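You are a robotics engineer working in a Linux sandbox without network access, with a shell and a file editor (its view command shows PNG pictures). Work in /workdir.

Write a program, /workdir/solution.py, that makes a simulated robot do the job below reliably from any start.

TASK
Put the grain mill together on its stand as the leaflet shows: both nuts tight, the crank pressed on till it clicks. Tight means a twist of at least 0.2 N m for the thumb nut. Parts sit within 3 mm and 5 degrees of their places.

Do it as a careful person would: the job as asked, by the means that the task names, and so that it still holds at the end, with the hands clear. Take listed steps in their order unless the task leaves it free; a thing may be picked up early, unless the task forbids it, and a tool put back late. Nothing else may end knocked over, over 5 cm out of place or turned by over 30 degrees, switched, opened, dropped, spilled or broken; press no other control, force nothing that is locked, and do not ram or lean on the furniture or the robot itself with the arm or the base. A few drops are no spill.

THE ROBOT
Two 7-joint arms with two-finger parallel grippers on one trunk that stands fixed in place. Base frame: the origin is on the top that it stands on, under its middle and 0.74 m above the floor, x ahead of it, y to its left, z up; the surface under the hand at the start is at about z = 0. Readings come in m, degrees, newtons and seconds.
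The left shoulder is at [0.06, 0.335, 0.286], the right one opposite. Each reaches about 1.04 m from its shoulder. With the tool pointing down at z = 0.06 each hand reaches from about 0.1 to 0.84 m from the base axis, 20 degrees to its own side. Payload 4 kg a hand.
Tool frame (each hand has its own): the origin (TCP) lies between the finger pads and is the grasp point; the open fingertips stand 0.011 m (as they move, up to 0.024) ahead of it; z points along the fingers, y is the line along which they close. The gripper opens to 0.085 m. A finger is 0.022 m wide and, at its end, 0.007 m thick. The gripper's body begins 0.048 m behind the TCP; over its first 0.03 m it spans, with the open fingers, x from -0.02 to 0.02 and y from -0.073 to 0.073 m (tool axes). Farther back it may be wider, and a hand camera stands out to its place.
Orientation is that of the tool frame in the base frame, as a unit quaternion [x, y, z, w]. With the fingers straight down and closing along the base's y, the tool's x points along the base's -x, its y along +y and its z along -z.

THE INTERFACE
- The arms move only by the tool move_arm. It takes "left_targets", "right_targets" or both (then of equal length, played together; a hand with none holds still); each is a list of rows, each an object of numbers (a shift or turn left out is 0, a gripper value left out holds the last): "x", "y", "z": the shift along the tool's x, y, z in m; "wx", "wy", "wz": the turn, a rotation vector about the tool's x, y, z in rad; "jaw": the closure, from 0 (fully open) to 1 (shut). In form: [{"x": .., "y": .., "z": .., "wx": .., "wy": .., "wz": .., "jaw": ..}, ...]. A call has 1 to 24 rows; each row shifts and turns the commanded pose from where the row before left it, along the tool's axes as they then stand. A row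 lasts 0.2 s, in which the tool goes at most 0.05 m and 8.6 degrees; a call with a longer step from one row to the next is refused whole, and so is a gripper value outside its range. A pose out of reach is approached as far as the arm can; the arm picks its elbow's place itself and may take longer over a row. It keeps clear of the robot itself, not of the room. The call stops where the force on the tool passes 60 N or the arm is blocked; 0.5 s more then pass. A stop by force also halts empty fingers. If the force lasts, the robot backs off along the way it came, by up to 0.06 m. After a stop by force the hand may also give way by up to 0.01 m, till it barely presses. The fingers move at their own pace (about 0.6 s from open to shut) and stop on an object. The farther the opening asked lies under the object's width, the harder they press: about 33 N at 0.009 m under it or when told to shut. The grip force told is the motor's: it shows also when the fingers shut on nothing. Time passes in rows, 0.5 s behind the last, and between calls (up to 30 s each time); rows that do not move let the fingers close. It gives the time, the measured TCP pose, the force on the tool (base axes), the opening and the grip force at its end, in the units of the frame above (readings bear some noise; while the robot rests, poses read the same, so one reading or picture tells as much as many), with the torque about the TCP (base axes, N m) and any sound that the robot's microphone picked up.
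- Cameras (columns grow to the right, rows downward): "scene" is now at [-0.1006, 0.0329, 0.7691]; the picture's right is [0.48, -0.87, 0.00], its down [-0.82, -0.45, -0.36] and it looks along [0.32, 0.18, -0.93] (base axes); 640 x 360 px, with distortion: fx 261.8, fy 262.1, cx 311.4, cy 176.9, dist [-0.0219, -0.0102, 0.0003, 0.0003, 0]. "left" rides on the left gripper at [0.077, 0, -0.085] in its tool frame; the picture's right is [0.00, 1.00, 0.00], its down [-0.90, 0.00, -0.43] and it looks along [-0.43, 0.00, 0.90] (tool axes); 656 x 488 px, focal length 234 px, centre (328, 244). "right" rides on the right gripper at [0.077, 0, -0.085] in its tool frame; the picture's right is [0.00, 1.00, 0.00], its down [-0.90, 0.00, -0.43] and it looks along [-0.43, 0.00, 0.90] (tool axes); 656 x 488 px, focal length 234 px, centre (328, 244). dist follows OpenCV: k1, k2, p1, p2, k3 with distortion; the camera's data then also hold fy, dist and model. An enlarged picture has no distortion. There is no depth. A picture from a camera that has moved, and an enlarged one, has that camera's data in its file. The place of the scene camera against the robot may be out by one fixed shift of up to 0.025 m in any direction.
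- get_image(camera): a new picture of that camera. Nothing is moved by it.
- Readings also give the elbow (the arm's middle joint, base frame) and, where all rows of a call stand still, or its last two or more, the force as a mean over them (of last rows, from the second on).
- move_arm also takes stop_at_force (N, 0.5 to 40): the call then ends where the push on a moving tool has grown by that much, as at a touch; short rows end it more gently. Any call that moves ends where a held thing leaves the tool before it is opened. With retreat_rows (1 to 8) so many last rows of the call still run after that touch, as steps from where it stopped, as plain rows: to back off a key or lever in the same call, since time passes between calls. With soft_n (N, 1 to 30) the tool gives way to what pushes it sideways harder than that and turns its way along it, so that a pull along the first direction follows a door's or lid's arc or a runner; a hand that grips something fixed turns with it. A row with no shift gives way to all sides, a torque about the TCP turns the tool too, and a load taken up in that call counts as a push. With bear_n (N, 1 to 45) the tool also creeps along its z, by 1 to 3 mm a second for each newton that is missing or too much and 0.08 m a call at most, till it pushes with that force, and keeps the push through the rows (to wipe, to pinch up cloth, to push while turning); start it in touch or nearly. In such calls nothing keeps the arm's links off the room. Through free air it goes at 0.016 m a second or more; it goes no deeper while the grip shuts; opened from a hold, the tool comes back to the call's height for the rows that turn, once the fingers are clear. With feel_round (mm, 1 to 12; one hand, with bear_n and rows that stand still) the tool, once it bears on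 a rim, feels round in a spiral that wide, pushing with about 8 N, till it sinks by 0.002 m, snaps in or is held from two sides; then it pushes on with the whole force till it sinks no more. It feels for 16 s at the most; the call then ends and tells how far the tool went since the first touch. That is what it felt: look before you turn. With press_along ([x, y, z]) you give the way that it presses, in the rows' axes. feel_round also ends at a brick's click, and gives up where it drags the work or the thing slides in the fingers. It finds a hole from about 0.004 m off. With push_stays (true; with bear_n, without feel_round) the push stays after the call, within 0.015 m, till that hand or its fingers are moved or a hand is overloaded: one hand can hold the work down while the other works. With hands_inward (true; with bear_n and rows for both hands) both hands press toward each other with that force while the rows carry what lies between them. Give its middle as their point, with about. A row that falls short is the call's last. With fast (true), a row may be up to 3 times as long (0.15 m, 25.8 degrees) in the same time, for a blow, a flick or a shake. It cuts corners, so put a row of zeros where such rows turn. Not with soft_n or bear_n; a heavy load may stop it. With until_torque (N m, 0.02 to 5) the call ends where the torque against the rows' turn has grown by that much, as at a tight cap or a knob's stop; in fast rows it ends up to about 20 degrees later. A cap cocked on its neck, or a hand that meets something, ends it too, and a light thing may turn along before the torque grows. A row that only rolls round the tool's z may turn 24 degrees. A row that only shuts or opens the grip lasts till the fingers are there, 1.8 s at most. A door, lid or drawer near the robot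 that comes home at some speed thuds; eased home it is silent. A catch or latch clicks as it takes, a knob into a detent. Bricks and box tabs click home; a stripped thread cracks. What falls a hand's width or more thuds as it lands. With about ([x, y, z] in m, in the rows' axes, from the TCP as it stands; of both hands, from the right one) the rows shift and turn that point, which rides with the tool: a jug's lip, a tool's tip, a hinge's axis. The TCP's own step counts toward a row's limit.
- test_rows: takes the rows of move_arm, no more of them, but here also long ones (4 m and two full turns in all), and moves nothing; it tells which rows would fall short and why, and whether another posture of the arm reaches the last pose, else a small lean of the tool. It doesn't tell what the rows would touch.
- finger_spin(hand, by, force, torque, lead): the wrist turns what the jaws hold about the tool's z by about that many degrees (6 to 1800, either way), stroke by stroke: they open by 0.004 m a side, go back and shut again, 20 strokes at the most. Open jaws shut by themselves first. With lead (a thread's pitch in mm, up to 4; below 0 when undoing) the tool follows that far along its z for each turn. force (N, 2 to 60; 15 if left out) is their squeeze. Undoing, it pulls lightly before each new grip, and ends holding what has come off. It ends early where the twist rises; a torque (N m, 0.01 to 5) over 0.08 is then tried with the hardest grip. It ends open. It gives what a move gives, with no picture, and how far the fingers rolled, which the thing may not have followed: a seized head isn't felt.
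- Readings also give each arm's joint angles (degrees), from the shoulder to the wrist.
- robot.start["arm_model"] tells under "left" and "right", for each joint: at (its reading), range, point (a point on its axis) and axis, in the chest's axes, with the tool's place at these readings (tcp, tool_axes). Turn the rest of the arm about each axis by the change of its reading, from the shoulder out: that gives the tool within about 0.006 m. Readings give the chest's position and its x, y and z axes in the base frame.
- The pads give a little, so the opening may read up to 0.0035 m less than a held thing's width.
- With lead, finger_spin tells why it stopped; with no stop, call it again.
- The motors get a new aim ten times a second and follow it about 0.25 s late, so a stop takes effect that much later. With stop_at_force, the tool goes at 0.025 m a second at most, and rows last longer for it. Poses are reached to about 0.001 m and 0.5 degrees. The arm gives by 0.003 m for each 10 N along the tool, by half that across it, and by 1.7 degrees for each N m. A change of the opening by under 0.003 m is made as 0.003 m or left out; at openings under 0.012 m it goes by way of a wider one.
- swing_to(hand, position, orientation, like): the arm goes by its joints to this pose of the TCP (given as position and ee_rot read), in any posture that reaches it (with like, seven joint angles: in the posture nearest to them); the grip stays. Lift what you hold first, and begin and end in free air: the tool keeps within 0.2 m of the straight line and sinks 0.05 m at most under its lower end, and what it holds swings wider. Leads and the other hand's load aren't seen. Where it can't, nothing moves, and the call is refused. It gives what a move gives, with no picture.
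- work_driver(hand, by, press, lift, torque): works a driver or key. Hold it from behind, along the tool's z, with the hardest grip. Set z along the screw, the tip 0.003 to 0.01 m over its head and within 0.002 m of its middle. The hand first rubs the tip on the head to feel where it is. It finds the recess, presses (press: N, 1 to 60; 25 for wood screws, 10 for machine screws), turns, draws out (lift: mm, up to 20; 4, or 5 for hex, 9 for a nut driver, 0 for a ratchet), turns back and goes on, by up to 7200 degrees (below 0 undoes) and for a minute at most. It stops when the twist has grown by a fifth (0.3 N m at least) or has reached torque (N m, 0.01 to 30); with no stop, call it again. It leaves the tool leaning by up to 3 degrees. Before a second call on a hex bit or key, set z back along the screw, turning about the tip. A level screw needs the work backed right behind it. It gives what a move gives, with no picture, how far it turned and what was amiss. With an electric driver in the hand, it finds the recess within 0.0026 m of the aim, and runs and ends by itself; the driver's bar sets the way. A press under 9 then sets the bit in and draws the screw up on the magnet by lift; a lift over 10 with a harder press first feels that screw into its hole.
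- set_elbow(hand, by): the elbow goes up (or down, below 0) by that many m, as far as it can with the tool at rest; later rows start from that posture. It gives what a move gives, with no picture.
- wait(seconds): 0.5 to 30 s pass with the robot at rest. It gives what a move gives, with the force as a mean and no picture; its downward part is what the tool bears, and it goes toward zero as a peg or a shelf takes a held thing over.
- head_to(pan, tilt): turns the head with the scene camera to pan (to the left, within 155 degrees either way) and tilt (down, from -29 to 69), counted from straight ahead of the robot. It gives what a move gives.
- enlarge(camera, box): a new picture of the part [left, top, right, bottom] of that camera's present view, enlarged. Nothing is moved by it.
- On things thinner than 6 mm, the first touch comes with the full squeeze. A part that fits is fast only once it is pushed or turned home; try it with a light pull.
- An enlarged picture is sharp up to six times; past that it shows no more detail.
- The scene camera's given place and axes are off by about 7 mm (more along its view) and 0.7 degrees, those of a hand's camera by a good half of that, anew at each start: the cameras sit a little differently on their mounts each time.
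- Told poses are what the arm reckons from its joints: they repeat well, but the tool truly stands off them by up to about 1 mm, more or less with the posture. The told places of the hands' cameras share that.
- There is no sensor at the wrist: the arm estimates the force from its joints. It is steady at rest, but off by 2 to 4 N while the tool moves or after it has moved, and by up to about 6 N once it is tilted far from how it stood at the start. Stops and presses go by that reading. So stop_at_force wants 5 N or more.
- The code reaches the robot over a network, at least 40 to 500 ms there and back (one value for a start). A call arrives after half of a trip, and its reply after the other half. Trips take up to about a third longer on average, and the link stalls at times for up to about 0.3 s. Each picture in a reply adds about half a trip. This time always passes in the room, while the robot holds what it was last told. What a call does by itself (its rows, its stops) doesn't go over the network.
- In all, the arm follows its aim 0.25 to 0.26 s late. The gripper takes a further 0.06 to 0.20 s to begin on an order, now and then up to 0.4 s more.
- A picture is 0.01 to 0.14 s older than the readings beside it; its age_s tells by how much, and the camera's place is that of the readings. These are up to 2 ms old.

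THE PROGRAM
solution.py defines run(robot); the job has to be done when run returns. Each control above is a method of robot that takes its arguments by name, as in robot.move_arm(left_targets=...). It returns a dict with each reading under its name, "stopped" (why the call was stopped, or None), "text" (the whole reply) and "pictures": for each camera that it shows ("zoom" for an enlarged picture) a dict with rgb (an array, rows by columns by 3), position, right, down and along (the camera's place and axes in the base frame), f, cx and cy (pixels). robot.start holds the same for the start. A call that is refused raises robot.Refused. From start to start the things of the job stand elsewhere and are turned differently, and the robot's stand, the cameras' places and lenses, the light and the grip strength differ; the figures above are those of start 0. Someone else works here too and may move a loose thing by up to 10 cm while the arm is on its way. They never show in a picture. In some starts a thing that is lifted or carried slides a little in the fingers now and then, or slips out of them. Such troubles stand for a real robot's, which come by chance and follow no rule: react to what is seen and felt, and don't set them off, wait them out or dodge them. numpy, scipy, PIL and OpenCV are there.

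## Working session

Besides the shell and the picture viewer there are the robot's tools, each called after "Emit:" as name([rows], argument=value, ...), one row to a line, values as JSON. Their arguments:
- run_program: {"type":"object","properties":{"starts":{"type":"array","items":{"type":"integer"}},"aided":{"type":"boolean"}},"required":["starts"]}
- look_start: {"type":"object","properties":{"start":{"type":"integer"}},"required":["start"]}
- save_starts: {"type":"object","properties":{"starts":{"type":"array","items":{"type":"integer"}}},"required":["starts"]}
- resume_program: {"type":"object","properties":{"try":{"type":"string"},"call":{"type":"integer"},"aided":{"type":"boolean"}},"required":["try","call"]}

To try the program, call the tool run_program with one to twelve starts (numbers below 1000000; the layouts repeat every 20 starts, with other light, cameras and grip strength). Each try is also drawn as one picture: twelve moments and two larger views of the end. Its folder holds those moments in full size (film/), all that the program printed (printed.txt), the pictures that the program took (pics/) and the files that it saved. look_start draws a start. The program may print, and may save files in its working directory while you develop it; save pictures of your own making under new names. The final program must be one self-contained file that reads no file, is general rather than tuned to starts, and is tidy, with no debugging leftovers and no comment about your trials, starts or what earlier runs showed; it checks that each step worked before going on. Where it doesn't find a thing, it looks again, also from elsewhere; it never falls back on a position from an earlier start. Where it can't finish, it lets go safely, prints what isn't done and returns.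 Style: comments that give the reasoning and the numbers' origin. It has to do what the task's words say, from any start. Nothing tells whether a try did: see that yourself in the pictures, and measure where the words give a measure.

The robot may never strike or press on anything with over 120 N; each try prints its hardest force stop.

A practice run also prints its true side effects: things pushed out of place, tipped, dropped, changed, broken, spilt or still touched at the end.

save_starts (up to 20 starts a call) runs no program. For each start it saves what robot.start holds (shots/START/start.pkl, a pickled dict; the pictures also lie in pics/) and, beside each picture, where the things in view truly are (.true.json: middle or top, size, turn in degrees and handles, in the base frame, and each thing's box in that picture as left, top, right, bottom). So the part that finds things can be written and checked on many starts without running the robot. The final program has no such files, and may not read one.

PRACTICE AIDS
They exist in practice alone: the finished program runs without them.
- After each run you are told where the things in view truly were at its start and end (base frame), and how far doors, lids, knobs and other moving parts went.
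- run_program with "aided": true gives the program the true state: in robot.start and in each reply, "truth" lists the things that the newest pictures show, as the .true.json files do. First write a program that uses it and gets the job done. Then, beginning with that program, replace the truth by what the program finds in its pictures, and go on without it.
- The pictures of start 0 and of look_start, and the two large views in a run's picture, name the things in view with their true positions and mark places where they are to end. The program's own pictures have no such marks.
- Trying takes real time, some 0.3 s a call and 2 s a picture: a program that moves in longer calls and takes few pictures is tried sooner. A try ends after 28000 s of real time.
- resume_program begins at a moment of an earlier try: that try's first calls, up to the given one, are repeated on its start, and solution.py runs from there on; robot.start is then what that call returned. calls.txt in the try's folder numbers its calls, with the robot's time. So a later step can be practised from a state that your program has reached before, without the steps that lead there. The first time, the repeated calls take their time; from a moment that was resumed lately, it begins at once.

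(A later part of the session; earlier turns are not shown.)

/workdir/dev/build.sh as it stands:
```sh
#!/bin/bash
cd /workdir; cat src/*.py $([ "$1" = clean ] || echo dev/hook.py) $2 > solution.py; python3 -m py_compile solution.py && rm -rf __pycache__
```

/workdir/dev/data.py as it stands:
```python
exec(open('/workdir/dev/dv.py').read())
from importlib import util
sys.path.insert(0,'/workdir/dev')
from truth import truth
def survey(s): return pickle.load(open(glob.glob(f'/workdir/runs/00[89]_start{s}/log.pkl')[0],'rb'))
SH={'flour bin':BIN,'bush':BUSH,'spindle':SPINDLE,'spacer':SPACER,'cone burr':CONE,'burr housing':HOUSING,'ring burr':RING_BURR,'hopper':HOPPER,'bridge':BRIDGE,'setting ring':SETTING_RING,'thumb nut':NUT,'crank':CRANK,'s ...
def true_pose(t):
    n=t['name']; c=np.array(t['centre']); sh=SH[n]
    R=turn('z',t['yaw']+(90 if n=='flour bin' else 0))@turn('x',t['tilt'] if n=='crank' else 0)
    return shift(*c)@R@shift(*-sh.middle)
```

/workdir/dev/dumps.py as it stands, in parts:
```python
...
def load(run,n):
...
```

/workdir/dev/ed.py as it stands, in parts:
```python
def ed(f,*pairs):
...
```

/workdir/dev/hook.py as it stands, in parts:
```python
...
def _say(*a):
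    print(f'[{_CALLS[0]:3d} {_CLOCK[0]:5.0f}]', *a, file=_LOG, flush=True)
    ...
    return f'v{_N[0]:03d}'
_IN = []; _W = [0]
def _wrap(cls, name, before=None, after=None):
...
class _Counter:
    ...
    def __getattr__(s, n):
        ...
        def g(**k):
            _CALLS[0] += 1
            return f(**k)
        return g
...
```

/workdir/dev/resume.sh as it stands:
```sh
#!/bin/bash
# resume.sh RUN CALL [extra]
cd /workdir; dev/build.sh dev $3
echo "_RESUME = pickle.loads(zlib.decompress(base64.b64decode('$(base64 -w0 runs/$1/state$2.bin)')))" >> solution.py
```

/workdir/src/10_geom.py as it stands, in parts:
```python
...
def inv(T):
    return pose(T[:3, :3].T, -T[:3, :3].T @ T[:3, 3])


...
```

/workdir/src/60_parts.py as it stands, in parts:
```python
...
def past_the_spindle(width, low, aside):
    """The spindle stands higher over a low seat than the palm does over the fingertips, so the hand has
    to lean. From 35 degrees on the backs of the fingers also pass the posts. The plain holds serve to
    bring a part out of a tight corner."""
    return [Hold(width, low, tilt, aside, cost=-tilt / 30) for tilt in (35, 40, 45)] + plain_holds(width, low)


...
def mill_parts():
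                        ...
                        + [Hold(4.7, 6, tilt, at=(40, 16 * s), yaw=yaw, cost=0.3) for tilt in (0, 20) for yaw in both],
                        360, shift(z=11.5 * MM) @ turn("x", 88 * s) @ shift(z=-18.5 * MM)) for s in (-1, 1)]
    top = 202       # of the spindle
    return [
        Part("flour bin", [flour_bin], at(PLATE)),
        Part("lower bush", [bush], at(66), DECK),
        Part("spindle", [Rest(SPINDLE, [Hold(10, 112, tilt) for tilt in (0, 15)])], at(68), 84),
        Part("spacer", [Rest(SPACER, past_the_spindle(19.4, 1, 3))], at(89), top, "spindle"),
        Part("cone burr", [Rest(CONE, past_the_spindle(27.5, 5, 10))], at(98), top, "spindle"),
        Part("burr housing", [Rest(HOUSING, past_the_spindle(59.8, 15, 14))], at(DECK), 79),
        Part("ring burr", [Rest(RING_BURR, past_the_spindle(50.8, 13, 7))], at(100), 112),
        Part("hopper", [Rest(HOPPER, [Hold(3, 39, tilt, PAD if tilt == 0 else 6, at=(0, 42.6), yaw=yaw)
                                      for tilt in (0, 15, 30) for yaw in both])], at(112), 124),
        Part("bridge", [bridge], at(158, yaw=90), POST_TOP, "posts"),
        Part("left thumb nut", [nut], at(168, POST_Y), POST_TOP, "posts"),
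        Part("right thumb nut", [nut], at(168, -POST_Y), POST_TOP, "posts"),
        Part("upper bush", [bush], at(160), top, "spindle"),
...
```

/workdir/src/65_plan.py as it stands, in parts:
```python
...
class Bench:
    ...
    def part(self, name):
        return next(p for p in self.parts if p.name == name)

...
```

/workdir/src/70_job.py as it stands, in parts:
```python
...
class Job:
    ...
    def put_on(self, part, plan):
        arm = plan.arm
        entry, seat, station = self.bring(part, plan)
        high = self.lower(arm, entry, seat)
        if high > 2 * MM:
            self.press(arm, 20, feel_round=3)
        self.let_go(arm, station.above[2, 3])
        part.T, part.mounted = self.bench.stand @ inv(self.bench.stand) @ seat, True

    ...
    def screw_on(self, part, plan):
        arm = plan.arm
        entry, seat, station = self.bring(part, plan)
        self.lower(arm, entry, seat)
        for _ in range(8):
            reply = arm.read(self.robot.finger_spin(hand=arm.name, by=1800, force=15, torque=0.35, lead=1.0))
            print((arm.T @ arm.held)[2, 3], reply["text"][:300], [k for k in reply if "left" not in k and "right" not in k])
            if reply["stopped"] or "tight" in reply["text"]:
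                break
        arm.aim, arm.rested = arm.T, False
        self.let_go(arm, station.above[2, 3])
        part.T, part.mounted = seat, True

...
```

View /workdir/start0/pics/000_scene.png

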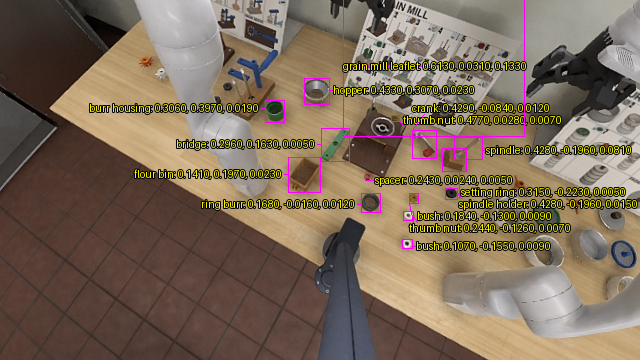

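```bash
cd /workdir && cat dev/t_holds.py dev/dumps.py dev/t_plan.py dev/ed.py; ls runs/012_start0 runs/013_start0 | head -60; cat runs/012_start0/dev.txt | cut -c1-170 | head -120
```

```text
exec(open('/workdir/dev/dv.py').read())
from scipy.spatial import cKDTree
Z=dict(bush=64.8,spindle=66.8,spacer=87.8,cone=96.8,housing=72,ring=98,hopper=110)
S=dict(bush=BUSH,spindle=SPINDLE,spacer=SPACER,cone=CONE,housing=HOUSING,ring=RING_BURR,hopper=HOPPER)
def tree(upto):
    P=[STAND.surface(1.5*MM)]
    for n in S:
        if n==upto: break
        P.append(S[n].surface(1*MM)+[0,0,Z[n]*MM])
    return cKDTree(np.vstack(P))
for n,w,lows,asides in (('spacer',19.4,(1,),(2,4)),('cone',33,(1,),(2,5,8)),('housing',59.8,(16,),(11,13,15)),('ring',50.8,(13,15),(3,5,8))):
    t=tree(n); H=hand_points(w*MM,(w+4)*MM)
    for tilt in (30,35,40,45,50):
        line=f'{n} {tilt}:'
        for low in lows:
            for a in asides:
                P=apply(shift(z=Z[n]*MM)@Hold(w,low,tilt,a,yaw=180).T,H)
                D=np.min([t.query(P+[0,0,dz*MM],distance_upper_bound=0.02)[0] for dz in (0,4,8,15,25)],0)
                i=D.argmin(); line+=f' {low}/{a}:{D[i]/MM:.1f}@{np.round(H[i]/MM).astype(int).tolist()}'
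        print(line)
exec(open('/workdir/dev/dv.py').read())
def load(run,n):
    d=pickle.load(open(glob.glob(f'/workdir/runs/{run}*/v{int(n):03d}.pkl')[0] if n is not None else run,'rb'))
    pic=dict(d['pic']); pic['rgb']=cv2.imdecode(pic['rgb'],1)
    v=View(pic,None,d['bench']); v.T=d['camT']
    if d['tool'] is not None: v.covers=[(fingers(d['opening']),d['tool'])]
    d['view']=v; d['name']=d['shape']
    d['shape']=globals()[d['shape']] if d['shape'] else (LOADED_HOLDER.shape if d['tag']=='judge' else Shape(*POSTS))
    d['others']=[(globals()[s],T) for s,T in d['others']]
    return d
def draw(d,plain=False):
    v=d['view']; im=(255*(v.rgb/255.)**0.7).astype(np.uint8)
    if not plain:
        tr=Trace(v,d['shape'],d['T'],2,d['others'],spacing=9); o,w=tr.match()
        for p,oo,ww in zip(tr.at,o,w):
            cv2.circle(im,tuple(np.round(p*4).astype(int)),7,(0,255,0) if abs(oo)<1.3 and ww>0.3 else (255,0,255),-1,cv2.LINE_AA,2)
    return im
if __name__=='__main__':
    ims=[];L=[];run=None
    for a in sys.argv[1:]:
        if '_' in a: run=a+'/' if False else a; continue
        d=pickle.load(open(f'/workdir/runs/{run}/v{int(a.rstrip("p")):03d}.pkl','rb')); d=load(f'/workdir/runs/{run}/v{int(a.rstrip("p")):03d}.pkl',None)
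        ims.append(draw(d,a.endswith('p'))); L.append(f"{run[-7:]} {a} {d['tag']} {d['score']:.2f}")
    n=len(ims); grid(ims,min(n,3 if n<=6 else 4),cell=(440,330) if n<=6 else (340,253),rot=False,labels=L)
exec(open('/workdir/dev/data.py').read())
def views(s):
    log=survey(s); V=[]
    for h in ('left','right'):
        b=np.median(np.vstack([e['zoom']['rgb'][::4,::4].reshape(-1,3) for e in log if e['hand']==h and e['T'][0,3]<0.4]),0)
        for e in log:
            if e['hand']==h:
                v=View(e['zoom'],None,b); v.covers=[(fingers(e['w']),e['T'])]; V.append(v)
    return V
class R: pass
def world(s):
    r=R(); r.start=pickle.load(open(f'/workdir/shots/{s}/start.pkl','rb'))
    B=Bench([Arm(r,'left'),Arm(r,'right')]); TR=truth(s); used=[]
    for p in B.parts+[B.holder]:
        t=[t for t in TR if p.name.endswith(t['name']) and t not in used and not(t['name']=='spindle' and p is B.holder)]
        if not t and p is B.holder: p.T=B.part('spindle').T@inv(IN_HOLDER); continue
        used.append(t[0]); p.T=true_pose(t[0])
        if p.name=='crank':
            p.rest=min(p.rests[1:],key=lambda r:np.linalg.norm(r.T[2,:3]-p.T[2,:3]))
            m=apply(p.T,p.shape.middle); p.T=shift(*m[:2])@turn('z',heading(p.T[:,0]))@p.rest.poses[0]
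    f=f'/tmp/world{s}.pkl'
    if not os.path.exists(f):
        V=views(s); B.stand=Rest(STAND,period=360).find(V,np.array([0.35,0]),count=3)[0][1]
        pickle.dump((B.stand,map_relief(V,B.things()+[(ROBOT,np.eye(4))])),open(f,'wb'))
    B.stand,B.relief=pickle.load(open(f,'rb'))
    return B
if __name__=='__main__':
  for s in map(int,sys.argv[1:]):
    B=world(s); line=f'{s}:'; t0=time.time()
    for p in B.parts:
        seat=B.stand@p.seat; line+=f" {p.name.split()[-1][:4]}="
        for k in range(4):
            try: pl,rest=B.route(p,p.rests[0].alike(seat@shift(x=-0.034 if p.name=='flour bin' else 0)))
            except Mishap: line+='NONE'; break
            line+=f"{pl.arm.name[0]}{lean(pl.hold.T@DOWN):.0f}/{pl.picks[0].cost:.0f}/{pl.places[0].cost:.0f}"
            if rest is None: break
            line+='>'; p.T,p.rest=pl.places[0].T@inv(pl.grip),rest
        p.T=seat
    print(line,f'{time.time()-t0:.0f}s',flush=True)
def ed(f,*pairs):
    p='/workdir/src/'+f if '/' not in f else '/workdir/'+f; s=open(p).read()
    for a,b in zip(pairs[::2],pairs[1::2]):
        if isinstance(a,tuple):
            i=s.index(a[0]); j=s.index(a[1],i) if a[1] else len(s); s=s[:i]+b+s[j:]
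        else:
            assert s.count(a)==1,(s.count(a),a); s=s.replace(a,b)
    open(p,'w').write(s)
runs/012_start0:
calls.txt
dev.txt
film
film.png
pics
printed.txt
solution.py
v001.pkl
v002.pkl
v003.pkl
v004.pkl
v005.pkl
v006.pkl
v007.pkl
v008.pkl
v009.pkl
v010.pkl
v011.pkl
v012.pkl
v013.pkl
v014.pkl
v015.pkl
v016.pkl
v017.pkl
v018.pkl
v019.pkl
v020.pkl
v021.pkl
v022.pkl
v023.pkl
v024.pkl
v025.pkl
v026.pkl
v027.pkl
v028.pkl
v029.pkl
v030.pkl
v031.pkl
v032.pkl

runs/013_start0:
calls.txt
dev.txt
film
film.png
pics
printed.txt
solution.py
state58.bin
v001.pkl
v002.pkl
v003.pkl
v004.pkl
v005.pkl
v006.pkl
v007.pkl
v008.pkl
v009.pkl
v010.pkl
[ 58   202]  identify spindle holder (array([ 428.1, -195.3,   73.9]), 0)
[ 58   202]  identify hopper (array([434.5, 308.1,  22.9]), 0)
[ 58   202]  identify flour bin (array([142.9, 196.7,  22.8]), 0)
[ 58   202]  identify burr housing (array([308. , 397.4,  18.8]), 0)
[ 58   202]  identify crank (array([429. , -83.4,  11.4]), 2)
[ 58   202]  identify ring burr (array([169.3, -15.8,  11.9]), 0)
[ 58   202]  identify bridge (array([297.5, 162.4,   4.9]), 0)
[ 58   202]  identify cone burr (array([467.1, 106.8,  13. ]), 0)
[ 58   202]  identify lower bush (array([ 184.9, -128.7,    9. ]), 0)
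[ 58   202]  identify upper bush (array([ 107.5, -153.6,    9. ]), 0)
[ 58   202]  identify setting ring (array([ 314.6, -221.7,    5. ]), 0)
[ 58   202]  identify left thumb nut (array([ 244.3, -125. ,    7. ]), 0)
[ 58   202]  identify right thumb nut (array([477.3,  28.6,   7. ]), 0)
[ 58   202]  identify spacer (array([244.2,  24.4,   4.5]), 0)
[ 58   202] stand [380.6  50.1  -0.2] -0.14 ['[-5.2 -1.9  7.9] [-0.1  0.  -0.2]', '[ 0.2 -1.6 -0.9] [-0.3  0.   0.1]']
[ 58   202] == flour bin
[ 58   202]  route right tilt 15 pick 0.9 place 1.5 
[ 64   240]    judge [-2.1  1.1  0.1] [0.  0.  0.1] 0.35 v001
[ 67   244]    judge [-0.7 -0.4 -0.3] [ 0.  0. -0.] 0.44 v002
[ 74   254]  taken, opening 60.0
[ 78   257]    fit gauge [0.3 0.2 0.4] [ 0.1  0.3 -0.4] 0.51 v003
[ 82   262]    fit gauge [ 0.5 -0.   0.2] [ 0.1 -0.6  0. ] 0.52 v004
[ 83   262]    fit sight_stand [-0.3 -0.2 -0.9] [-0. -0.  0.] 0.82 v005
[ 87   269]      moved: off goal [-0.6 -0.2 -0.2] F [-0.2 -1.5 -1.4] 
[ 88   270]      moved: off goal [-0.4  0.8  1.2] F [-0.9 -2.1  1.9] 
[ 94   279]      moved: off goal [-0.2  0.2 -0.6] F [ 0.6 -0.9 -0.4] 
[ 95   281]      moved: off goal [-0.4  0.5 -1.1] F [ 0.  -1.2 -0.4] 
[ 96   284]    stop: stopped in row 11 (right hand): the force on the tool changed by as much as | F [-1.5 -0.9  0.3] z 52.4 {}
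[ 96   284]      moved: off goal [-12.3  -0.6  -0.8] F [-1.5 -0.9  0.3] STOP
[ 97   285] == lower bush
[ 97   285]  route left tilt 0 pick 0.5 place 1.3 
[104   302]    judge [ 1.  -1.1  0.2] [0. 0. 0.] 0.68 v006
[107   306]    judge [ 0.4 -0.9 -0.1] [0. 0. 0.] 0.43 v007
[114   315]  taken, opening 23.2
[118   318]    fit gauge [-0.2  0.4  0.1] [-0.2 -0.9 -0. ] 0.48 v008
[123   327]    fit gauge [ 0.3 -0.4 -0.5] [ 0.2 -0.2 -0. ] 0.48 v009
[124   327]    fit sight_stand [ 1.  -0.4 -0.7] [-0.  -0.   0.1] 0.68 v010
[128   332]      moved: off goal [ 0.6 -0.4  0.7] F [ 0.8 -1.5  2.8] 
[129   333]    stop: stopped in row 4 (left hand): the force on the tool changed by as much as w | F [ 1.6 -1.9  1.2] z 102.5 {}
[129   333]      moved: off goal [ 0.7 -0.6  5.6] F [ 1.6 -1.9  1.2] STOP
[129   333]  lowered to 2.6
[130   350]  pressed (20,) {'feel_round': 3} z 98.8 [-4.2 -9.3 10.6]
[133   355] == spindle
[133   355]  route right tilt 0 pick 0.6 place 1.0 
[139   372]    judge [-0.5 -0.8 -0.4] [0.  0.  0.2] 0.63 v011
[139   372]    fit spot [-0.  -0.1 -0. ] [-0.1  0.1 -0. ] 0.68 v012
[142   375]    judge [ 0.   0.2 -1.2] [0. 0. 0.] 0.59 v013
[142   375]    fit spot [-0.  -0.1 -0. ] [-0.1  0.1 -0. ] 0.74 v014
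[148   384]  taken, opening 9.7
[152   387]    fit gauge [0.1 0.5 0.9] [ 0.1 -0.3  0. ] 0.73 v015
[157   396]    fit gauge [0.4 0.  0.3] [-0.   0.1 -0. ] 0.69 v016
[158   396]    fit sight_stand [-0.2  0.2 -0.3] [ 0.  0. -0.] 0.77 v017
[162   401]      moved: off goal [-0.1  0.7  2.6] F [ 0.4 -0.9  2.4] 
[163   403]      moved: off goal [0.2 0.8 1.9] F [ 0.3 -1.5  2.6] 
[163   403]  lowered to -1.1
[166   407] == spacer
[166   407]  route right tilt 40 pick 2.0 place 2.3 
[171   417]    judge [-0.1 -0.   0. ] [0. 0. 0.] 0.73 v018
[174   421]    judge [ 0.3 -0.2 -0. ] [0. 0. 0.] 0.58 v019
[181   430]  taken, opening 20.0
[185   432]    fit gauge [-0.2  0.2  0.4] [-0.1  0.2  0. ] 0.58 v020
[189   435]    fit gauge [ 0.  -0.1  1.9] [-0.   0.7  0. ] 0.60 v021
[190   435]    fit sight_stand [ 0.3 -0.2  0.1] [-0.  -0.   0.2] 0.74 v022
[191   435]    fit sight_guide [0.6 0.6 0. ] [ 0. -0.  0.] 0.85 v023
[195   441]      moved: off goal [ 0.3 -0.3 -0.8] F [-0.5 -3.3 -0.4] 
[196   443]      moved: off goal [ 1.4  0.  -1. ] F [-1.  -2.5 -1.7] 
[197   446]      moved: off goal [ 0.6  0.8 -0.7] F [-0.8 -2.6 -2.3] 
[198   448]    stop: stopped in row 5 (right hand): the force on the tool changed by as much as  | F [ 0.2 -1.5 -1.5] z 114.7 {}
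[198   448]      moved: off goal [0.9 0.2 4.6] F [ 0.2 -1.5 -1.5] STOP
[198   448]  lowered to 1.6
[201   452] == cone burr
[201   452]  route left tilt 40 pick 1.6 place 2.7 
[207   474]    judge [ 0.5 -0.2  0. ] [0. 0. 0.] 0.34 v024
[210   478]    judge [-0.4 -0.7 -0. ] [0. 0. 0.] 0.34 v025
[215   484]    stop: stopped in row 1 (left hand): the held thing left the tool; the commanded p | F [0.5 0.6 1. ] z 30.3 {}
[216   485] MISHAP in take the jaws closed to 40 mm on the cone burr
[216   485]  route left tilt 40 pick 1.6 place 2.7 
[222   491]    judge [  3.7 -15.5   0. ] [0. 0. 0.] 0.12 v026
[222   491]  search cone burr
[230   499]  identify cone burr (array([466.6,  83.1,  13. ]), 0)
[230   499] MISHAP in take the cone burr wasn't where it had been seen
[230   499]  route right tilt 35 pick 3.5 place 1.6 
[236   530]    judge [-1.2  0.5  0. ] [0. 0. 0.] 0.36 v027
[239   534]    judge [-0.3  0.8 -0. ] [0. 0. 0.] 0.35 v028
[245   541] MISHAP in take the jaws closed to 40 mm on the cone burr
[245   541]  route right tilt 35 pick 2.6 place 1.6 
[251   548]    judge [-2.6 13.7  0. ] [0. 0. 0.] 0.36 v029
[251   548] MISHAP in take the cone burr has moved
[251   548]  route right tilt 35 pick 2.6 place 1.6 
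[256   551]    judge [-0.1  0.3  0. ] [0. 0. 0.] 0.36 v030
[259   555]    judge [-0.5  0.3  0. ] [0. 0. 0.] 0.31 v031
[264   561]    stop: stopped in row 1 (right hand): the held thing left the tool; the commanded  | F [ 1.4  1.3 -0.8] z 38.6 {}
[265   562] MISHAP in take the jaws closed to 40 mm on the cone burr
[265   562]  route right tilt 35 pick 2.6 place 1.6 
[271   568]    judge [-4.5 15.1  0. ] [0. 0. 0.] 0.14 v032
[271   568]  search cone burr
[280   600]  identify cone burr (array([454. , 116.8,  13. ]), 0)
[280   600] MISHAP in take the cone burr wasn't where it had been seen
```

```bash
cd /workdir && export OMP_NUM_THREADS=1 && python3 - <<'E'
import sys; sys.path.insert(0,'dev')
from ed import ed
ed('60_parts.py','past_the_spindle(27.5, 5, 10)','past_the_spindle(33.6, 1, 4)')
ed('70_job.py','''        part.T, part.mounted = self.bench.stand @ inv(self.bench.stand) @ seat, True''','''        part.T, part.mounted = seat, True''')
E
time python3 dev/t_plan.py 0 1 2 3; dev/build.sh
```

```text
0: bin=r15/1/2 bush=l0/1/1 spin=r0/1/1 spac=r35/2/2 burr=l40/3/4 hous=r45/1/3 burr=r40/1/2 hopp=l0/1/2 brid=r20/1/1 nut=l0/1/1 nut=l0/1/1 bush=l0/1/1 ring=l0/1/1 cran=r35/2/1>l0/1/1 8s
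1: bin=r0/1/3 bush=l0/1/1 spin=r0/1/1 spac=r45/1/2 burr=r45/1/2 hous=r45/1/3 burr=r45/2/3 hopp=l0/1/2 brid=l20/1/1 nut=l0/1/1 nut=r0/1/1 bush=l0/1/1 ring=r0/1/1 cran=l35/1/2>l0/1/1 8s
2: bin=r0/1/3 bush=r0/1/1 spin=l15/1/1 spac=r45/1/2 burr=r45/1/2 hous=r45/1/2 burr=r45/2/2 hopp=l15/2/2 brid=l0/1/1 nut=l0/2/1 nut=r0/1/1 bush=r0/1/2 ring=l0/1/1 cran=l45/1/1>l0/1/2 9s
3: bin=r0/1/3 bush=r0/1/1 spin=r0/1/1 spac=r35/1/2 burr=r45/2/2 hous=r45/1/3 burr=r45/1/3 hopp=l0/1/2 brid=l0/1/1 nut=r0/1/1 nut=r0/1/1 bush=l15/1/1 ring=r0/1/1 cran=r45/4/1>l0/1/1 9s
real	0m34.833s
user	0m33.978s
sys	0m0.637s
```

Emit:
run_program(starts=[0,1,2])

```text
start 0: the program ran to its end; ended at 642 s after 290 calls; force stops 0; side effects: mill burr is still touched; picture: runs/014_start0/film.png
truly, at the start (base frame, m): flour bin middle [0.141, 0.197, 0.023], turned -94.0 degrees; bush middle [0.184, -0.13, 0.009], turned -147.0 degrees; spindle middle [0.428, -0.196, 0.081], turned -81.0 degrees; spacer middle [0.243, 0.024, 0.005], turned 146.0 degrees; cone burr middle [0.466, 0.107, 0.013], turned 19.0 degrees; burr housing middle [0.306, 0.397, 0.019], turned 127.0 degrees; ring burr middle [0.168, -0.016, 0.012], turned 163.0 degrees; hopper middle [0.433, 0.307, 0.023], turned -106.0 degrees; bridge middle [0.296, 0.163, 0.005], turned -6.0 degrees; bush middle [0.107, -0.155, 0.009], turned -170.0 degrees; setting ring middle [0.315, -0.223, 0.005], turned 7.0 degrees; thumb nut middle [0.477, 0.028, 0.007], turned -168.0 degrees; thumb nut middle [0.244, -0.126, 0.007], turned 91.0 degrees; crank middle [0.429, -0.084, 0.012], turned -120.0 degrees; spindle holder middle [0.428, -0.196, 0.015], turned -81.0 degrees; grain mill leaflet middle [0.613, 0.031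, 0.133], turned -89.0 degrees
truly, at the end (base frame, m): flour bin middle [0.37, 0.051, 0.033], turned -90.0 degrees; bush middle [0.38, 0.05, 0.075], turned -116.0 degrees; spindle middle [0.381, 0.05, 0.135], turned -49.0 degrees; spacer middle [0.381, 0.049, 0.094], turned 146.0 degrees; cone burr middle [0.381, 0.05, 0.111], turned -63.0 degrees; burr housing middle [0.379, 0.05, 0.093], turned 27.0 degrees; ring burr middle [0.268, -0.59, 0.336], turned 169.0 degrees; hopper middle [0.433, 0.307, 0.023], turned -106.0 degrees; bridge middle [0.296, 0.163, 0.005], turned -6.0 degrees; bush middle [0.107, -0.155, 0.009], turned -170.0 degrees; setting ring middle [0.315, -0.223, 0.005], turned 7.0 degrees; thumb nut middle [0.477, 0.028, 0.007], turned -168.0 degrees; thumb nut middle [0.244, -0.126, 0.007], turned 91.0 degrees; crank middle [0.429, -0.084, 0.012], turned -120.0 degrees; long bolt middle [0.265, 0.495, 0.083], turned -90.0 degrees; long bolt middle [0.31, 0.495, 0.083], turned -90.0 degrees
bin pushed to [-0.1 -0.2  0.6] True
Trying anew: the right arm doesn't get there.
Not done: the right arm doesn't get there.

start 1: the program ran to its end; ended at 1522 s after 528 calls; force stops 0; side effects: none; picture: runs/014_start1/film.png
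truly, at the start (base frame, m): flour bin middle [0.222, 0.188, 0.023], turned 174.0 degrees; bush middle [0.312, -0.138, 0.009], turned -89.0 degrees; spindle middle [0.438, -0.241, 0.081], turned -104.0 degrees; spacer middle [0.21, -0.022, 0.005], turned -13.0 degrees; cone burr middle [0.187, 0.091, 0.013], turned 179.0 degrees; burr housing middle [0.189, 0.319, 0.019], turned 107.0 degrees; ring burr middle [0.221, -0.199, 0.012], turned -78.0 degrees; hopper middle [0.399, 0.2, 0.023], turned 76.0 degrees; bridge middle [0.392, 0.35, 0.005], turned -125.0 degrees; bush middle [0.392, -0.154, 0.009], turned 18.0 degrees; setting ring middle [0.116, 0.066, 0.005], turned 96.0 degrees; thumb nut middle [0.385, -0.077, 0.007], turned 128.0 degrees; thumb nut middle [0.444, -0.086, 0.007], turned 160.0 degrees; crank middle [0.227, -0.099, 0.012], turned 135.0 degrees; spindle holder middle [0.438, -0.241, 0.015], turned -104.0 degrees; grain mill leaflet middle [0.631, 0.043, 0.133], turned -89.0 degrees
truly, at the end (base frame, m): flour bin middle [0.37, 0.05, 0.033], turned -90.0 degrees; bush middle [0.38, 0.051, 0.075], turned -67.0 degrees; spindle middle [0.38, 0.051, 0.135], turned -67.0 degrees; spacer middle [0.38, 0.051, 0.094], turned 25.0 degrees; cone burr middle [0.379, 0.05, 0.111], turned -172.0 degrees; burr housing middle [0.225, 0.321, 0.019], turned -98.0 degrees; ring burr middle [0.221, -0.199, 0.012], turned -78.0 degrees; hopper middle [0.399, 0.2, 0.023], turned 76.0 degrees; bridge middle [0.392, 0.35, 0.005], turned -125.0 degrees; bush middle [0.392, -0.154, 0.009], turned 18.0 degrees; setting ring middle [0.116, 0.066, 0.005], turned 96.0 degrees; thumb nut middle [0.385, -0.077, 0.007], turned 128.0 degrees; thumb nut middle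 [0.444, -0.086, 0.007], turned 160.0 degrees; crank middle [0.227, -0.099, 0.012], turned 135.0 degrees; long bolt middle [0.265, 0.495, 0.083], turned -90.0 degrees; long bolt middle [0.31, 0.495, 0.083], turned -90.0 degrees
bin pushed to [0.1 0.4 0.8] True
Trying anew: the burr housing wasn't where it had been seen.
Trying anew: the burr housing slipped out.
Trying anew: the burr housing wasn't where it had been seen.
Trying anew: the burr housing wasn't where it had been seen.
Trying anew: the burr housing wasn't where it had been seen.
Trying anew: the burr housing wasn't where it had been seen.
Not done: the burr housing isn't on.

start 2: the program ran to its end; ended at 560 s after 217 calls; force stops 0; side effects: mill cone is still touched; picture: runs/014_start2/film.png
truly, at the start (base frame, m): flour bin middle [0.176, 0.142, 0.023], turned 177.0 degrees; bush middle [0.159, 0.046, 0.009], turned -176.0 degrees; spindle middle [0.343, -0.112, 0.081], turned -81.0 degrees; spacer middle [0.277, -0.051, 0.005], turned -144.0 degrees; cone burr middle [0.34, 0.02, 0.013], turned -100.0 degrees; burr housing middle [0.22, 0.298, 0.019], turned 25.0 degrees; ring burr middle [0.221, -0.17, 0.012], turned 15.0 degrees; hopper middle [0.255, 0.482, 0.023], turned 81.0 degrees; bridge middle [0.508, 0.442, 0.005], turned -120.0 degrees; bush middle [0.484, -0.177, 0.009], turned 121.0 degrees; setting ring middle [0.342, -0.041, 0.005], turned 170.0 degrees; thumb nut middle [0.402, 0.28, 0.007], turned -36.0 degrees; thumb nut middle [0.223, 0.043, 0.007], turned -44.0 degrees; crank middle [0.427, -0.001, 0.012], turned -62.0 degrees; grain mill leaflet middle [0.611, 0.108, 0.133], turned -94.0 degrees; spindle holder middle [0.343, -0.112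, 0.015], turned -81.0 degrees
truly, at the end (base frame, m): flour bin middle [0.37, 0.151, 0.033], turned -90.0 degrees; bush middle [0.159, 0.046, 0.009], turned -176.0 degrees; spindle middle [0.38, 0.147, 0.137], turned -19.0 degrees; spacer middle [0.507, 0.39, 0.01], turned -173.0 degrees; cone burr middle [0.262, -0.589, 0.344], turned -67.0 degrees; burr housing middle [0.22, 0.298, 0.019], turned 25.0 degrees; ring burr middle [0.221, -0.17, 0.012], turned 15.0 degrees; hopper middle [0.255, 0.482, 0.023], turned 81.0 degrees; bridge middle [0.508, 0.442, 0.005], turned -120.0 degrees; bush middle [0.38, 0.15, 0.077], turned 163.0 degrees; setting ring middle [0.342, -0.041, 0.005], turned 170.0 degrees; thumb nut middle [0.402, 0.28, 0.007], turned -36.0 degrees; thumb nut middle [0.223, 0.043, 0.007], turned -44.0 degrees; crank middle [0.427, -0.001, 0.012], turned -62.0 degrees; long bolt middle [0.265, 0.595, 0.083], turned -90.0 degrees; long bolt middle [0.31, 0.595, 0.083], turned -90.0 degrees
bin pushed to [ 0.2 -0.2 -0.2] True
Trying anew: the right arm doesn't get there.
Not done: the right arm doesn't get there.
```

```bash
cd /workdir && sed -n '/== cone/,$p' runs/014_start0/dev.txt | cut -c1-170; echo ------; sed -n '/== burr hous/,$p' runs/014_start1/dev.txt | cut -c1-170; echo -----; sed -n '/== lower bush/,$p' runs/014_start2/dev.txt | cut -c1-170
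```

```text
[203   467] == cone burr
[203   467]  route left tilt 40 pick 2.4 place 3.9 
[209   489]    judge [ 0.7 -0.3 -0. ] [0. 0. 0.] 0.39 v024
[212   493]    judge [-0.2 -0.1  0. ] [0. 0. 0.] 0.33 v025
[218   502]  taken, opening 33.6
[219   502]    no swing left [370.9  50.1 286. ]
[223   506]    fit gauge [-0.2 -0.4  0. ] [0.1 2.9 0. ] 0.36 v026
[227   509]    fit gauge [-0.1 -0.1  0.4] [-0.2  0.2 -0. ] 0.39 v027
[228   509]    fit sight_stand [-0.1  0.1 -0.7] [ 0.  0. -0.] 0.68 v028
[229   509]    fit sight_guide [ 0.2 -0.5  0.3] [ 0.7 -1.7  0. ] 0.76 v029
[233   515]      moved: off goal [0.3 0.  0.5] F [-1.  -0.3  1.2] 
[234   517]      moved: off goal [0.9 0.2 0.5] F [-1.   0.3  1.9] 
[235   520]      moved: off goal [0.3 0.  0.5] F [-2.  -1.8  1.7] 
[236   521]      moved: off goal [ 0.1 -0.1  2.6] F [-3.2 -0.9  7.4] 
[236   521]  lowered to -0.4
[239   526] == burr housing
[239   526]  route right tilt 45 pick 1.0 place 2.5 
[245   554]    judge [-1.6  0.2 -0.7] [0. 0. 0.] 0.69 v030
[248   557]    judge [0.  0.5 0.1] [0. 0. 0.] 0.60 v031
[255   567]  taken, opening 59.6
[259   579]    fit gauge [-0.9  0.4 -0.6] [0.2 0.2 0. ] 0.62 v032
[264   588]    fit gauge [-0.  -0.2  0. ] [-0.1 -0.6  0. ] 0.57 v033
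[265   588]    fit sight_stand [ 0.2  0.2 -0.2] [-0. -0.  0.] 0.76 v034
[269   592]      moved: off goal [-0.6 -0.  -0.7] F [-1.  -1.4 -3. ] 
[270   594]      moved: off goal [-0.6  0.1  1.9] F [-1.9 -3.3  0.1] 
[270   594]  lowered to -1.0
[273   598] == ring burr
[273   598]  route right tilt 45 pick 1.5 place 2.5 
[278   614]    judge [-1.1 -0.3 -0.7] [0. 0. 0.] 0.83 v035
[281   618]    judge [-0.5  0.1 -0.2] [0. 0. 0.] 0.72 v036
[288   627]  taken, opening 50.4
[289   627]    no swing right [368.6  50.1 295.6]
[289   627] MISHAP in put_on the right arm doesn't get there
------
[236   516] == burr housing
[236   516]  route right tilt 45 pick 0.9 place 2.5 
[241   529]    judge [-1.6  0.7 -0.5] [0. 0. 0.] 0.68 v030
[244   533]    judge [ 5.1 -2.6 -0. ] [0. 0. 0.] 0.00 v031
[245   535]  search burr housing
[254   582]  identify burr housing (array([234.2, 403.2,  18.9]), 0)
[254   582] MISHAP in take the burr housing wasn't where it had been seen
[254   582]  route right tilt 45 pick 1.0 place 2.5 
[260   599]    judge [-1.5  0.4 -0.6] [0. 0. 0.] 0.69 v032
[263   602]    judge [0.3 0.9 0.3] [0. 0. 0.] 0.60 v033
[270   613]    stop: stopped in row 8 (right hand): the held thing left the tool; the commanded  | F [ 0.  -0.4 -0.3] z 296.0 {'heard': 'thud'}
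[270   613]  search burr housing
[279   633]  identify burr housing (array([225.8, 320.8,  19. ]), 0)
[279   633] MISHAP in take the burr housing slipped out
[279   633]  route right tilt 45 pick 0.9 place 2.5 
[285   650]    judge [-1.6  0.7 -0.9] [0. 0. 0.] 0.25 v034
[285   650]  search burr housing
[294   696]  identify burr housing False
[342   856]  identify burr housing (array([226.8, 320.2,  19.1]), 0)
[342   856] MISHAP in take the burr housing wasn't where it had been seen
[342   856]  route right tilt 45 pick 0.9 place 2.5 
[347   872]    judge [-2.8  1.1 -1. ] [0. 0. 0.] 0.24 v035
[347   872]  search burr housing
[356   918]  identify burr housing False
[404  1078]  identify burr housing (array([226.8, 319.8,  19.1]), 0)
[404  1078] MISHAP in take the burr housing wasn't where it had been seen
[404  1078]  route right tilt 45 pick 0.9 place 2.5 
[409  1094]    judge [-2.7  1.4 -0.9] [0. 0. 0.] 0.25 v036
[409  1094]  search burr housing
[418  1140]  identify burr housing False
[466  1299]  identify burr housing (array([226.8, 320.1,  19. ]), 0)
[466  1299] MISHAP in take the burr housing wasn't where it had been seen
[466  1299]  route right tilt 45 pick 0.9 place 2.5 
[471  1316]    judge [-2.6  1.3 -0.9] [0. 0. 0.] 0.24 v037
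[471  1316]  search burr housing
[480  1362]  identify burr housing False
[528  1521]  identify burr housing (array([226.7, 320.1,  19.1]), 0)
[528  1521] MISHAP in take the burr housing wasn't where it had been seen
-----
[ 97   317] == lower bush
[ 97   317]  route right tilt 0 pick 0.6 place 1.5 
[103   329]    judge [-0.2  0.1  0.2] [0. 0. 0.] 0.74 v006
[106   333]    judge [ 0.6  0.3 -0.4] [0. 0. 0.] 0.49 v007
[113   344]  taken, opening 23.7
[117   349]    fit gauge [-0.1 -0.5 -0.5] [ 0.5 -0.6  0. ] 0.48 v008
[122   359]    fit gauge [-0.5 -0.4 -0.3] [-1.8  1.7  0. ] 0.49 v009
[123   359]    fit sight_stand [ 0.5 -0.4 -0.5] [-0.   0.  -0.1] 0.77 v010
[127   365]      moved: off goal [0.1 0.6 0.9] F [ 0.1 -0.2  1.7] 
[128   366]    stop: stopped in row 4 (right hand): the force on the tool changed by as much as  | F [ 0.6  0.9 -0.2] z 105.4 {}
[128   366]      moved: off goal [0.1 0.6 7.9] F [ 0.6  0.9 -0.2] STOP
[128   366]  lowered to 4.9
[129   382]    stop: stopped in row 10 (right hand): it sank and bears again, or is held from tw | F [ 0.  -0.2  1.1] z 100.7 {'the right tool went since the first touch'
[129   382]  pressed (20,) {'feel_round': 3} z 100.7 [ 0.  -0.2  1.1]
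[132   387] == spindle
[132   387]  route left tilt 15 pick 0.5 place 0.8 
[138   405]    judge [-0.3  2.2 -0.2] [0. 0. 0.] 0.61 v011
[138   405]    fit spot [-0.   0.2 -0. ] [ 0.2 -0.  -0. ] 0.70 v012
[141   409]    judge [-0.3 -0.5 -1.1] [0.  0.  0.1] 0.53 v013
[141   409]    fit spot [ 0.   0.1 -0. ] [ 0.1  0.  -0. ] 0.64 v014
[148   420]  taken, opening 9.9
[152   425]    fit gauge [0.8 0.5 1. ] [-0.2  0.1 -0. ] 0.69 v015
[157   434]    fit gauge [ 0.5  0.2 -0.5] [ 0.1 -0.2 -0. ] 0.54 v016
[158   434]    fit sight_stand [ 0.   0.4 -0.1] [ 0. -0.  0.] 0.72 v017
[162   440]      moved: off goal [0.1 0.  0.3] F [ 1.4 -1.1  1.6] 
[163   443]    stop: stopped in row 7 (left hand): the force on the tool changed by as much as w | F [ 0.7 -1.6  1.9] z 207.2 {}
[163   443]      moved: off goal [ 0.4 -0.9  4.1] F [ 0.7 -1.6  1.9] STOP
[163   443]  lowered to 1.1
[166   448] == spacer
[166   448]  route right tilt 45 pick 1.4 place 2.3 
[172   464]    judge [-1.2 -0.2  0.1] [0. 0. 0.] 0.61 v018
[175   469]    judge [ 0.4 -0.2  0.6] [0. 0. 0.] 0.52 v019
[182   479]  taken, opening 20.0
[186   483]    fit gauge [-1.1 -0.3  1.6] [-0.4 -0.5  0. ] 0.59 v020
[190   487]    fit gauge [ 0.1 -0.2  0.4] [-0.3 -0.   0. ] 0.58 v021
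[191   487]    fit sight_stand [ 0.9 -1.   0.3] [ 0.  -0.   0.1] 0.64 v022
[192   487]    fit sight_guide [-0.3  0.4  0. ] [-0.7  0.8  0. ] 0.10 v023
[196   493]    stop: stopped in row 6 (right hand): the force on the tool changed by as much as  | F [-1.2  1.9 -0.8] z 230.7 {}
[196   493]      moved: off goal [ 0.3  0.7 10.5] F [-1.2  1.9 -0.8] STOP
[196   493]  lowered to 117.6
[197   511]  pressed (20,) {'feel_round': 3} z 230.5 [0.7 1.2 7.8]
[198   512]    stop: None | F [1.1 0.8 0.7] z 230.3 {'heard': 'thud, thud'}
[200   515] == cone burr
[200   515]  route right tilt 45 pick 0.9 place 1.5 
[205   531]    judge [-0.7  1.8  0. ] [0. 0. 0.] 0.37 v024
[208   535]    judge [-0.7 -0.1  0. ] [0. 0. 0.] 0.34 v025
[215   546]  taken, opening 33.6
[216   546]    no swing right [368.7 150.9 285.3]
[216   546] MISHAP in put_on the right arm doesn't get there
```

```bash
cd /workdir && tail -5 runs/014_start0/calls.txt | cut -c1-400; sed -n 217,221p runs/014_start0/calls.txt | cut -c1-400; tail -4 runs/014_start2/calls.txt | cut -c1-400; ls runs/014_start0/*.bin; python3 - <<'E'
import pickle
s=pickle.load(open('/workdir/shots/0/start.pkl','rb'))
print(s['arm_model']['right']); print(s.keys())
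E
```

```text
284 621.9 s move_arm
285 623.5 s move_arm
286 625.1 s move_arm
287 627.2 s move_arm
288 641.5 s swing_to
217 500.0 s move_arm
218 502.1 s move_arm
219 504.9 s swing_to
220 505.0 s test_rows
221 506.0 s wait
213 542.2 s move_arm
214 543.9 s move_arm
215 546.2 s move_arm
216 560.3 s swing_to
runs/014_start0/state133.bin
runs/014_start0/state167.bin
runs/014_start0/state203.bin
runs/014_start0/state239.bin
runs/014_start0/state273.bin
runs/014_start0/state58.bin
runs/014_start0/state97.bin
{'at': [-41.32, 26.92, -89.01, 88.55, 26.96, 90.76, 132.78], 'range': [[-175.0, 175.0], [-126.0, 126.0], [-175.0, 175.0], [2.0, 145.0], [-175.0, 175.0], [-117.0, 117.0], [-175.0, 175.0]], 'point': [[0.06, -0.33, -0.1283], [0.0565, -0.334, 0.0], [0.1238, -0.4017, 0.1876], [0.1911, -0.4608, 0.3781], [0.3287, -0.3042, 0.384], [0.4006, -0.2264, 0.3856], [0.4007, -0.2262, 0.2182]], 'axis': [[0.0, 0.0, 1.0], [0.6603, 0.751, 0.0], [-0.3401, 0.299, -0.8916], [-0.6581, 0.6016, 0.4527], [-0.6801, -0.7329, -0.0148], [-0.733, 0.6802, -0.0006], [-0.0015, -0.0008, 1.0]], 'slides': [False, False, False, False, False, False, False], 'tcp': [0.401, -0.2261, 0.0761], 'tool_axes': [[-1.0, 0.0014, -0.0015], [0.0013, 1.0, 0.0008], [0.0015, 0.0008, -1.0]]}
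dict_keys(['stopped', 'text', 'clock', 'left_position', 'left_ee_rot', 'left_wrist_force', 'left_torque', 'left_width', 'left_grasp_force', 'left_joint angles', 'left_elbow', 'right_position', 'right_ee_rot', 'right_wrist_force', 'right_torque', 'right_width', 'right_grasp_force', 'right_joint angles', 'right_elbow', 'chest position', 'chest axes', 'head pan, tilt', 'pictures', 'arm_model'])
```

View /workdir/runs/014_start0/film.png

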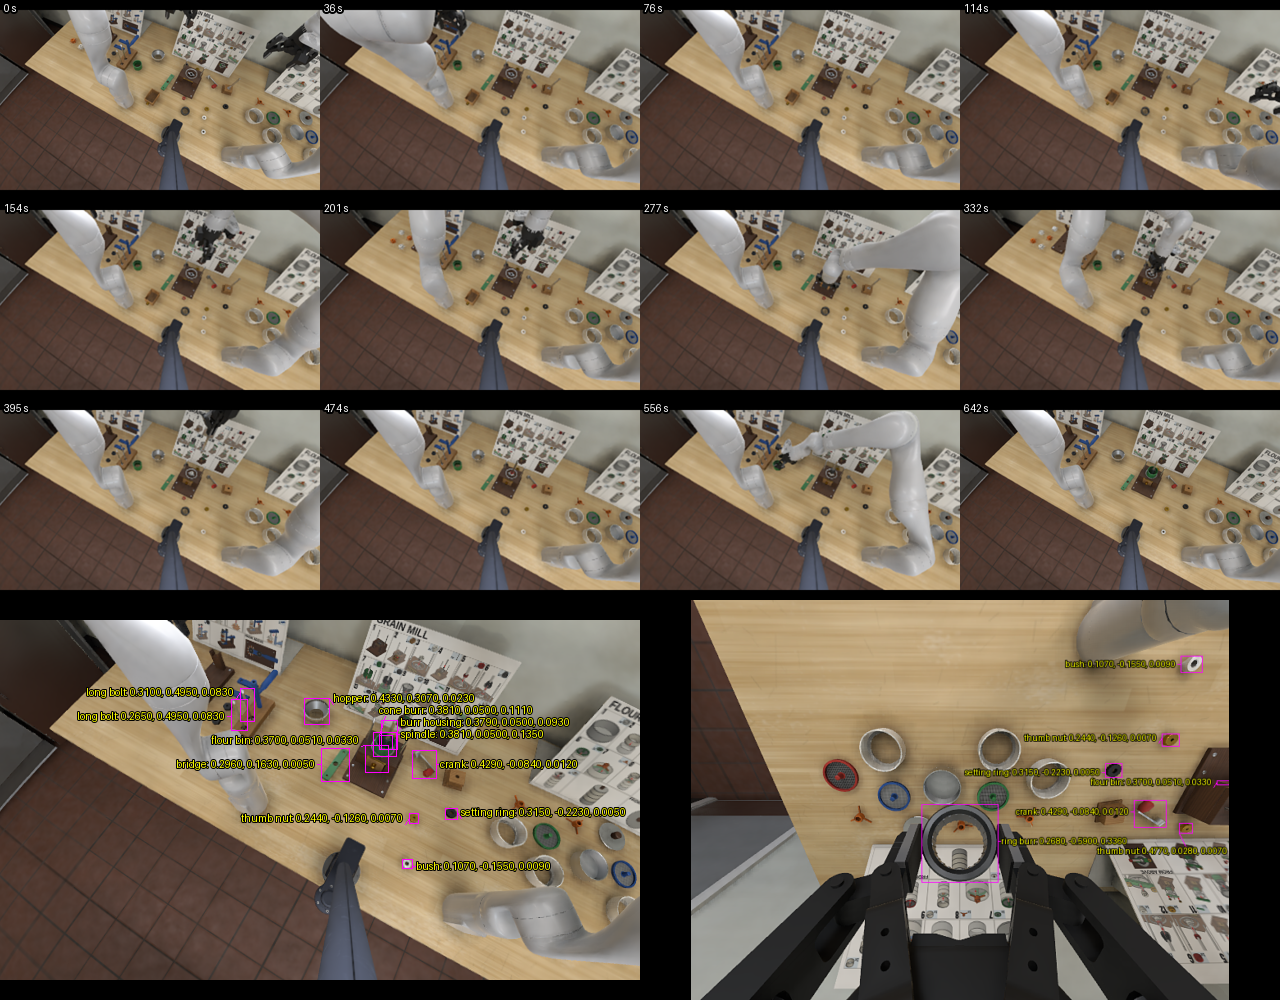

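```bash
cd /workdir && export OMP_NUM_THREADS=1 && python3 - <<'E'
import sys; sys.path.insert(0,'dev')
from ed import ed
ed('dev/hook.py','''            _CALLS[0] += 1
            return f(**k)''','''            try: r = f(**k)
            except s._r.Refused as e:
                _say('   REFUSED', n, str(e)[:400], {a: np.round(v, 3).tolist() for a, v in k.items() if a in ('like', 'position', 'orientation')}, _Q[0]); raise
            _CALLS[0] += 1; _Q[0] = [r.get(h + '_joint angles') for h in ('left', 'right')]
            return r''','_IN = []; _W = [0]','_IN = []; _W = [0]; _Q = [0]')
E
sed -n 268,276p runs/014_start0/calls.txt; dev/resume.sh 014_start0 273
```

```text
268 592.5 s move_arm
269 593.7 s move_arm
270 595.1 s move_arm
271 596.4 s move_arm
272 598.3 s move_arm
273 611.7 s swing_to
274 611.8 s test_rows
275 613.0 s move_arm
276 614.1 s wait
```

Emit:
resume_program(try="014_start0", call=272)

```text
start 0: the program ran to its end; ended at 622 s after 16 calls; force stops 0; side effects: mill burr is still touched; picture: runs/015_start0/film.png
truly, at the start (base frame, m): flour bin middle [0.141, 0.197, 0.023], turned -94.0 degrees; bush middle [0.184, -0.13, 0.009], turned -147.0 degrees; spindle middle [0.428, -0.196, 0.081], turned -81.0 degrees; spacer middle [0.243, 0.024, 0.005], turned 146.0 degrees; cone burr middle [0.466, 0.107, 0.013], turned 19.0 degrees; burr housing middle [0.306, 0.397, 0.019], turned 127.0 degrees; ring burr middle [0.168, -0.016, 0.012], turned 163.0 degrees; hopper middle [0.433, 0.307, 0.023], turned -106.0 degrees; bridge middle [0.296, 0.163, 0.005], turned -6.0 degrees; bush middle [0.107, -0.155, 0.009], turned -170.0 degrees; setting ring middle [0.315, -0.223, 0.005], turned 7.0 degrees; thumb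 nut middle [0.477, 0.028, 0.007], turned -168.0 degrees; thumb nut middle [0.244, -0.126, 0.007], turned 91.0 degrees; crank middle [0.429, -0.084, 0.012], turned -120.0 degrees; spindle holder middle [0.428, -0.196, 0.015], turned -81.0 degrees; grain mill leaflet middle [0.613, 0.031, 0.133], turned -89.0 degrees
truly, at the end (base frame, m): flour bin middle [0.37, 0.051, 0.033], turned -90.0 degrees; bush middle [0.38, 0.05, 0.075], turned -116.0 degrees; spindle middle [0.381, 0.05, 0.135], turned -48.0 degrees; spacer middle [0.38, 0.049, 0.094], turned 146.0 degrees; cone burr middle [0.381, 0.05, 0.111], turned -63.0 degrees; burr housing middle [0.335, 0.413, 0.019], turned 130.0 degrees; ring burr middle [0.269, -0.589, 0.336], turned 170.0 degrees; hopper middle [0.433, 0.307, 0.023], turned -106.0 degrees; bridge middle [0.296, 0.163, 0.005], turned -6.0 degrees; bush middle [0.107, -0.155, 0.009], turned -170.0 degrees; setting ring middle [0.315, -0.223, 0.005], turned 7.0 degrees; thumb nut middle [0.477, 0.028, 0.007], turned -168.0 degrees; thumb nut middle [0.244, -0.126, 0.007], turned 91.0 degrees; crank middle [0.429, -0.084, 0.012], turned -120.0 degrees; long bolt middle [0.265, 0.495, 0.083], turned -90.0 degrees; long bolt middle [0.31, 0.495, 0.083], turned -90.0 degrees
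Trying anew: the right arm doesn't get there.
Not done: the right arm doesn't get there.
```

```bash
cd /workdir && cut -c1-900 runs/015_start0/dev.txt | tail -8
```

```text
[273   588] == ring burr
[273   588]  route right tilt 45 pick 1.5 place 2.5 
[278   596]    judge [-1.3 -0.3 -0.7] [0. 0. 0.] 0.76 v001
[281   599]    judge [-0.7  0.  -0.2] [0. 0. 0.] 0.67 v002
[287   608]  taken, opening 50.4
[287   608]    REFUSED swing_to it found no way there; nothing moved {'position': [0.369, 0.05, 0.296], 'like': [76.546, 17.716, 0.0, 105.424, 53.835, 58.475, -107.079], 'orientation': [0.924, -0.001, 0.383, 0.0]} [[-45.4, 2.0, 7.5, 94.8, -0.2, 83.3, -127.0], [14.0, 27.3, -36.6, 97.0, -22.4, 85.4, 125.9]]
[287   608]    no swing right [368.6  50.1 295.6]
[287   608] MISHAP in put_on the right arm doesn't get there
```

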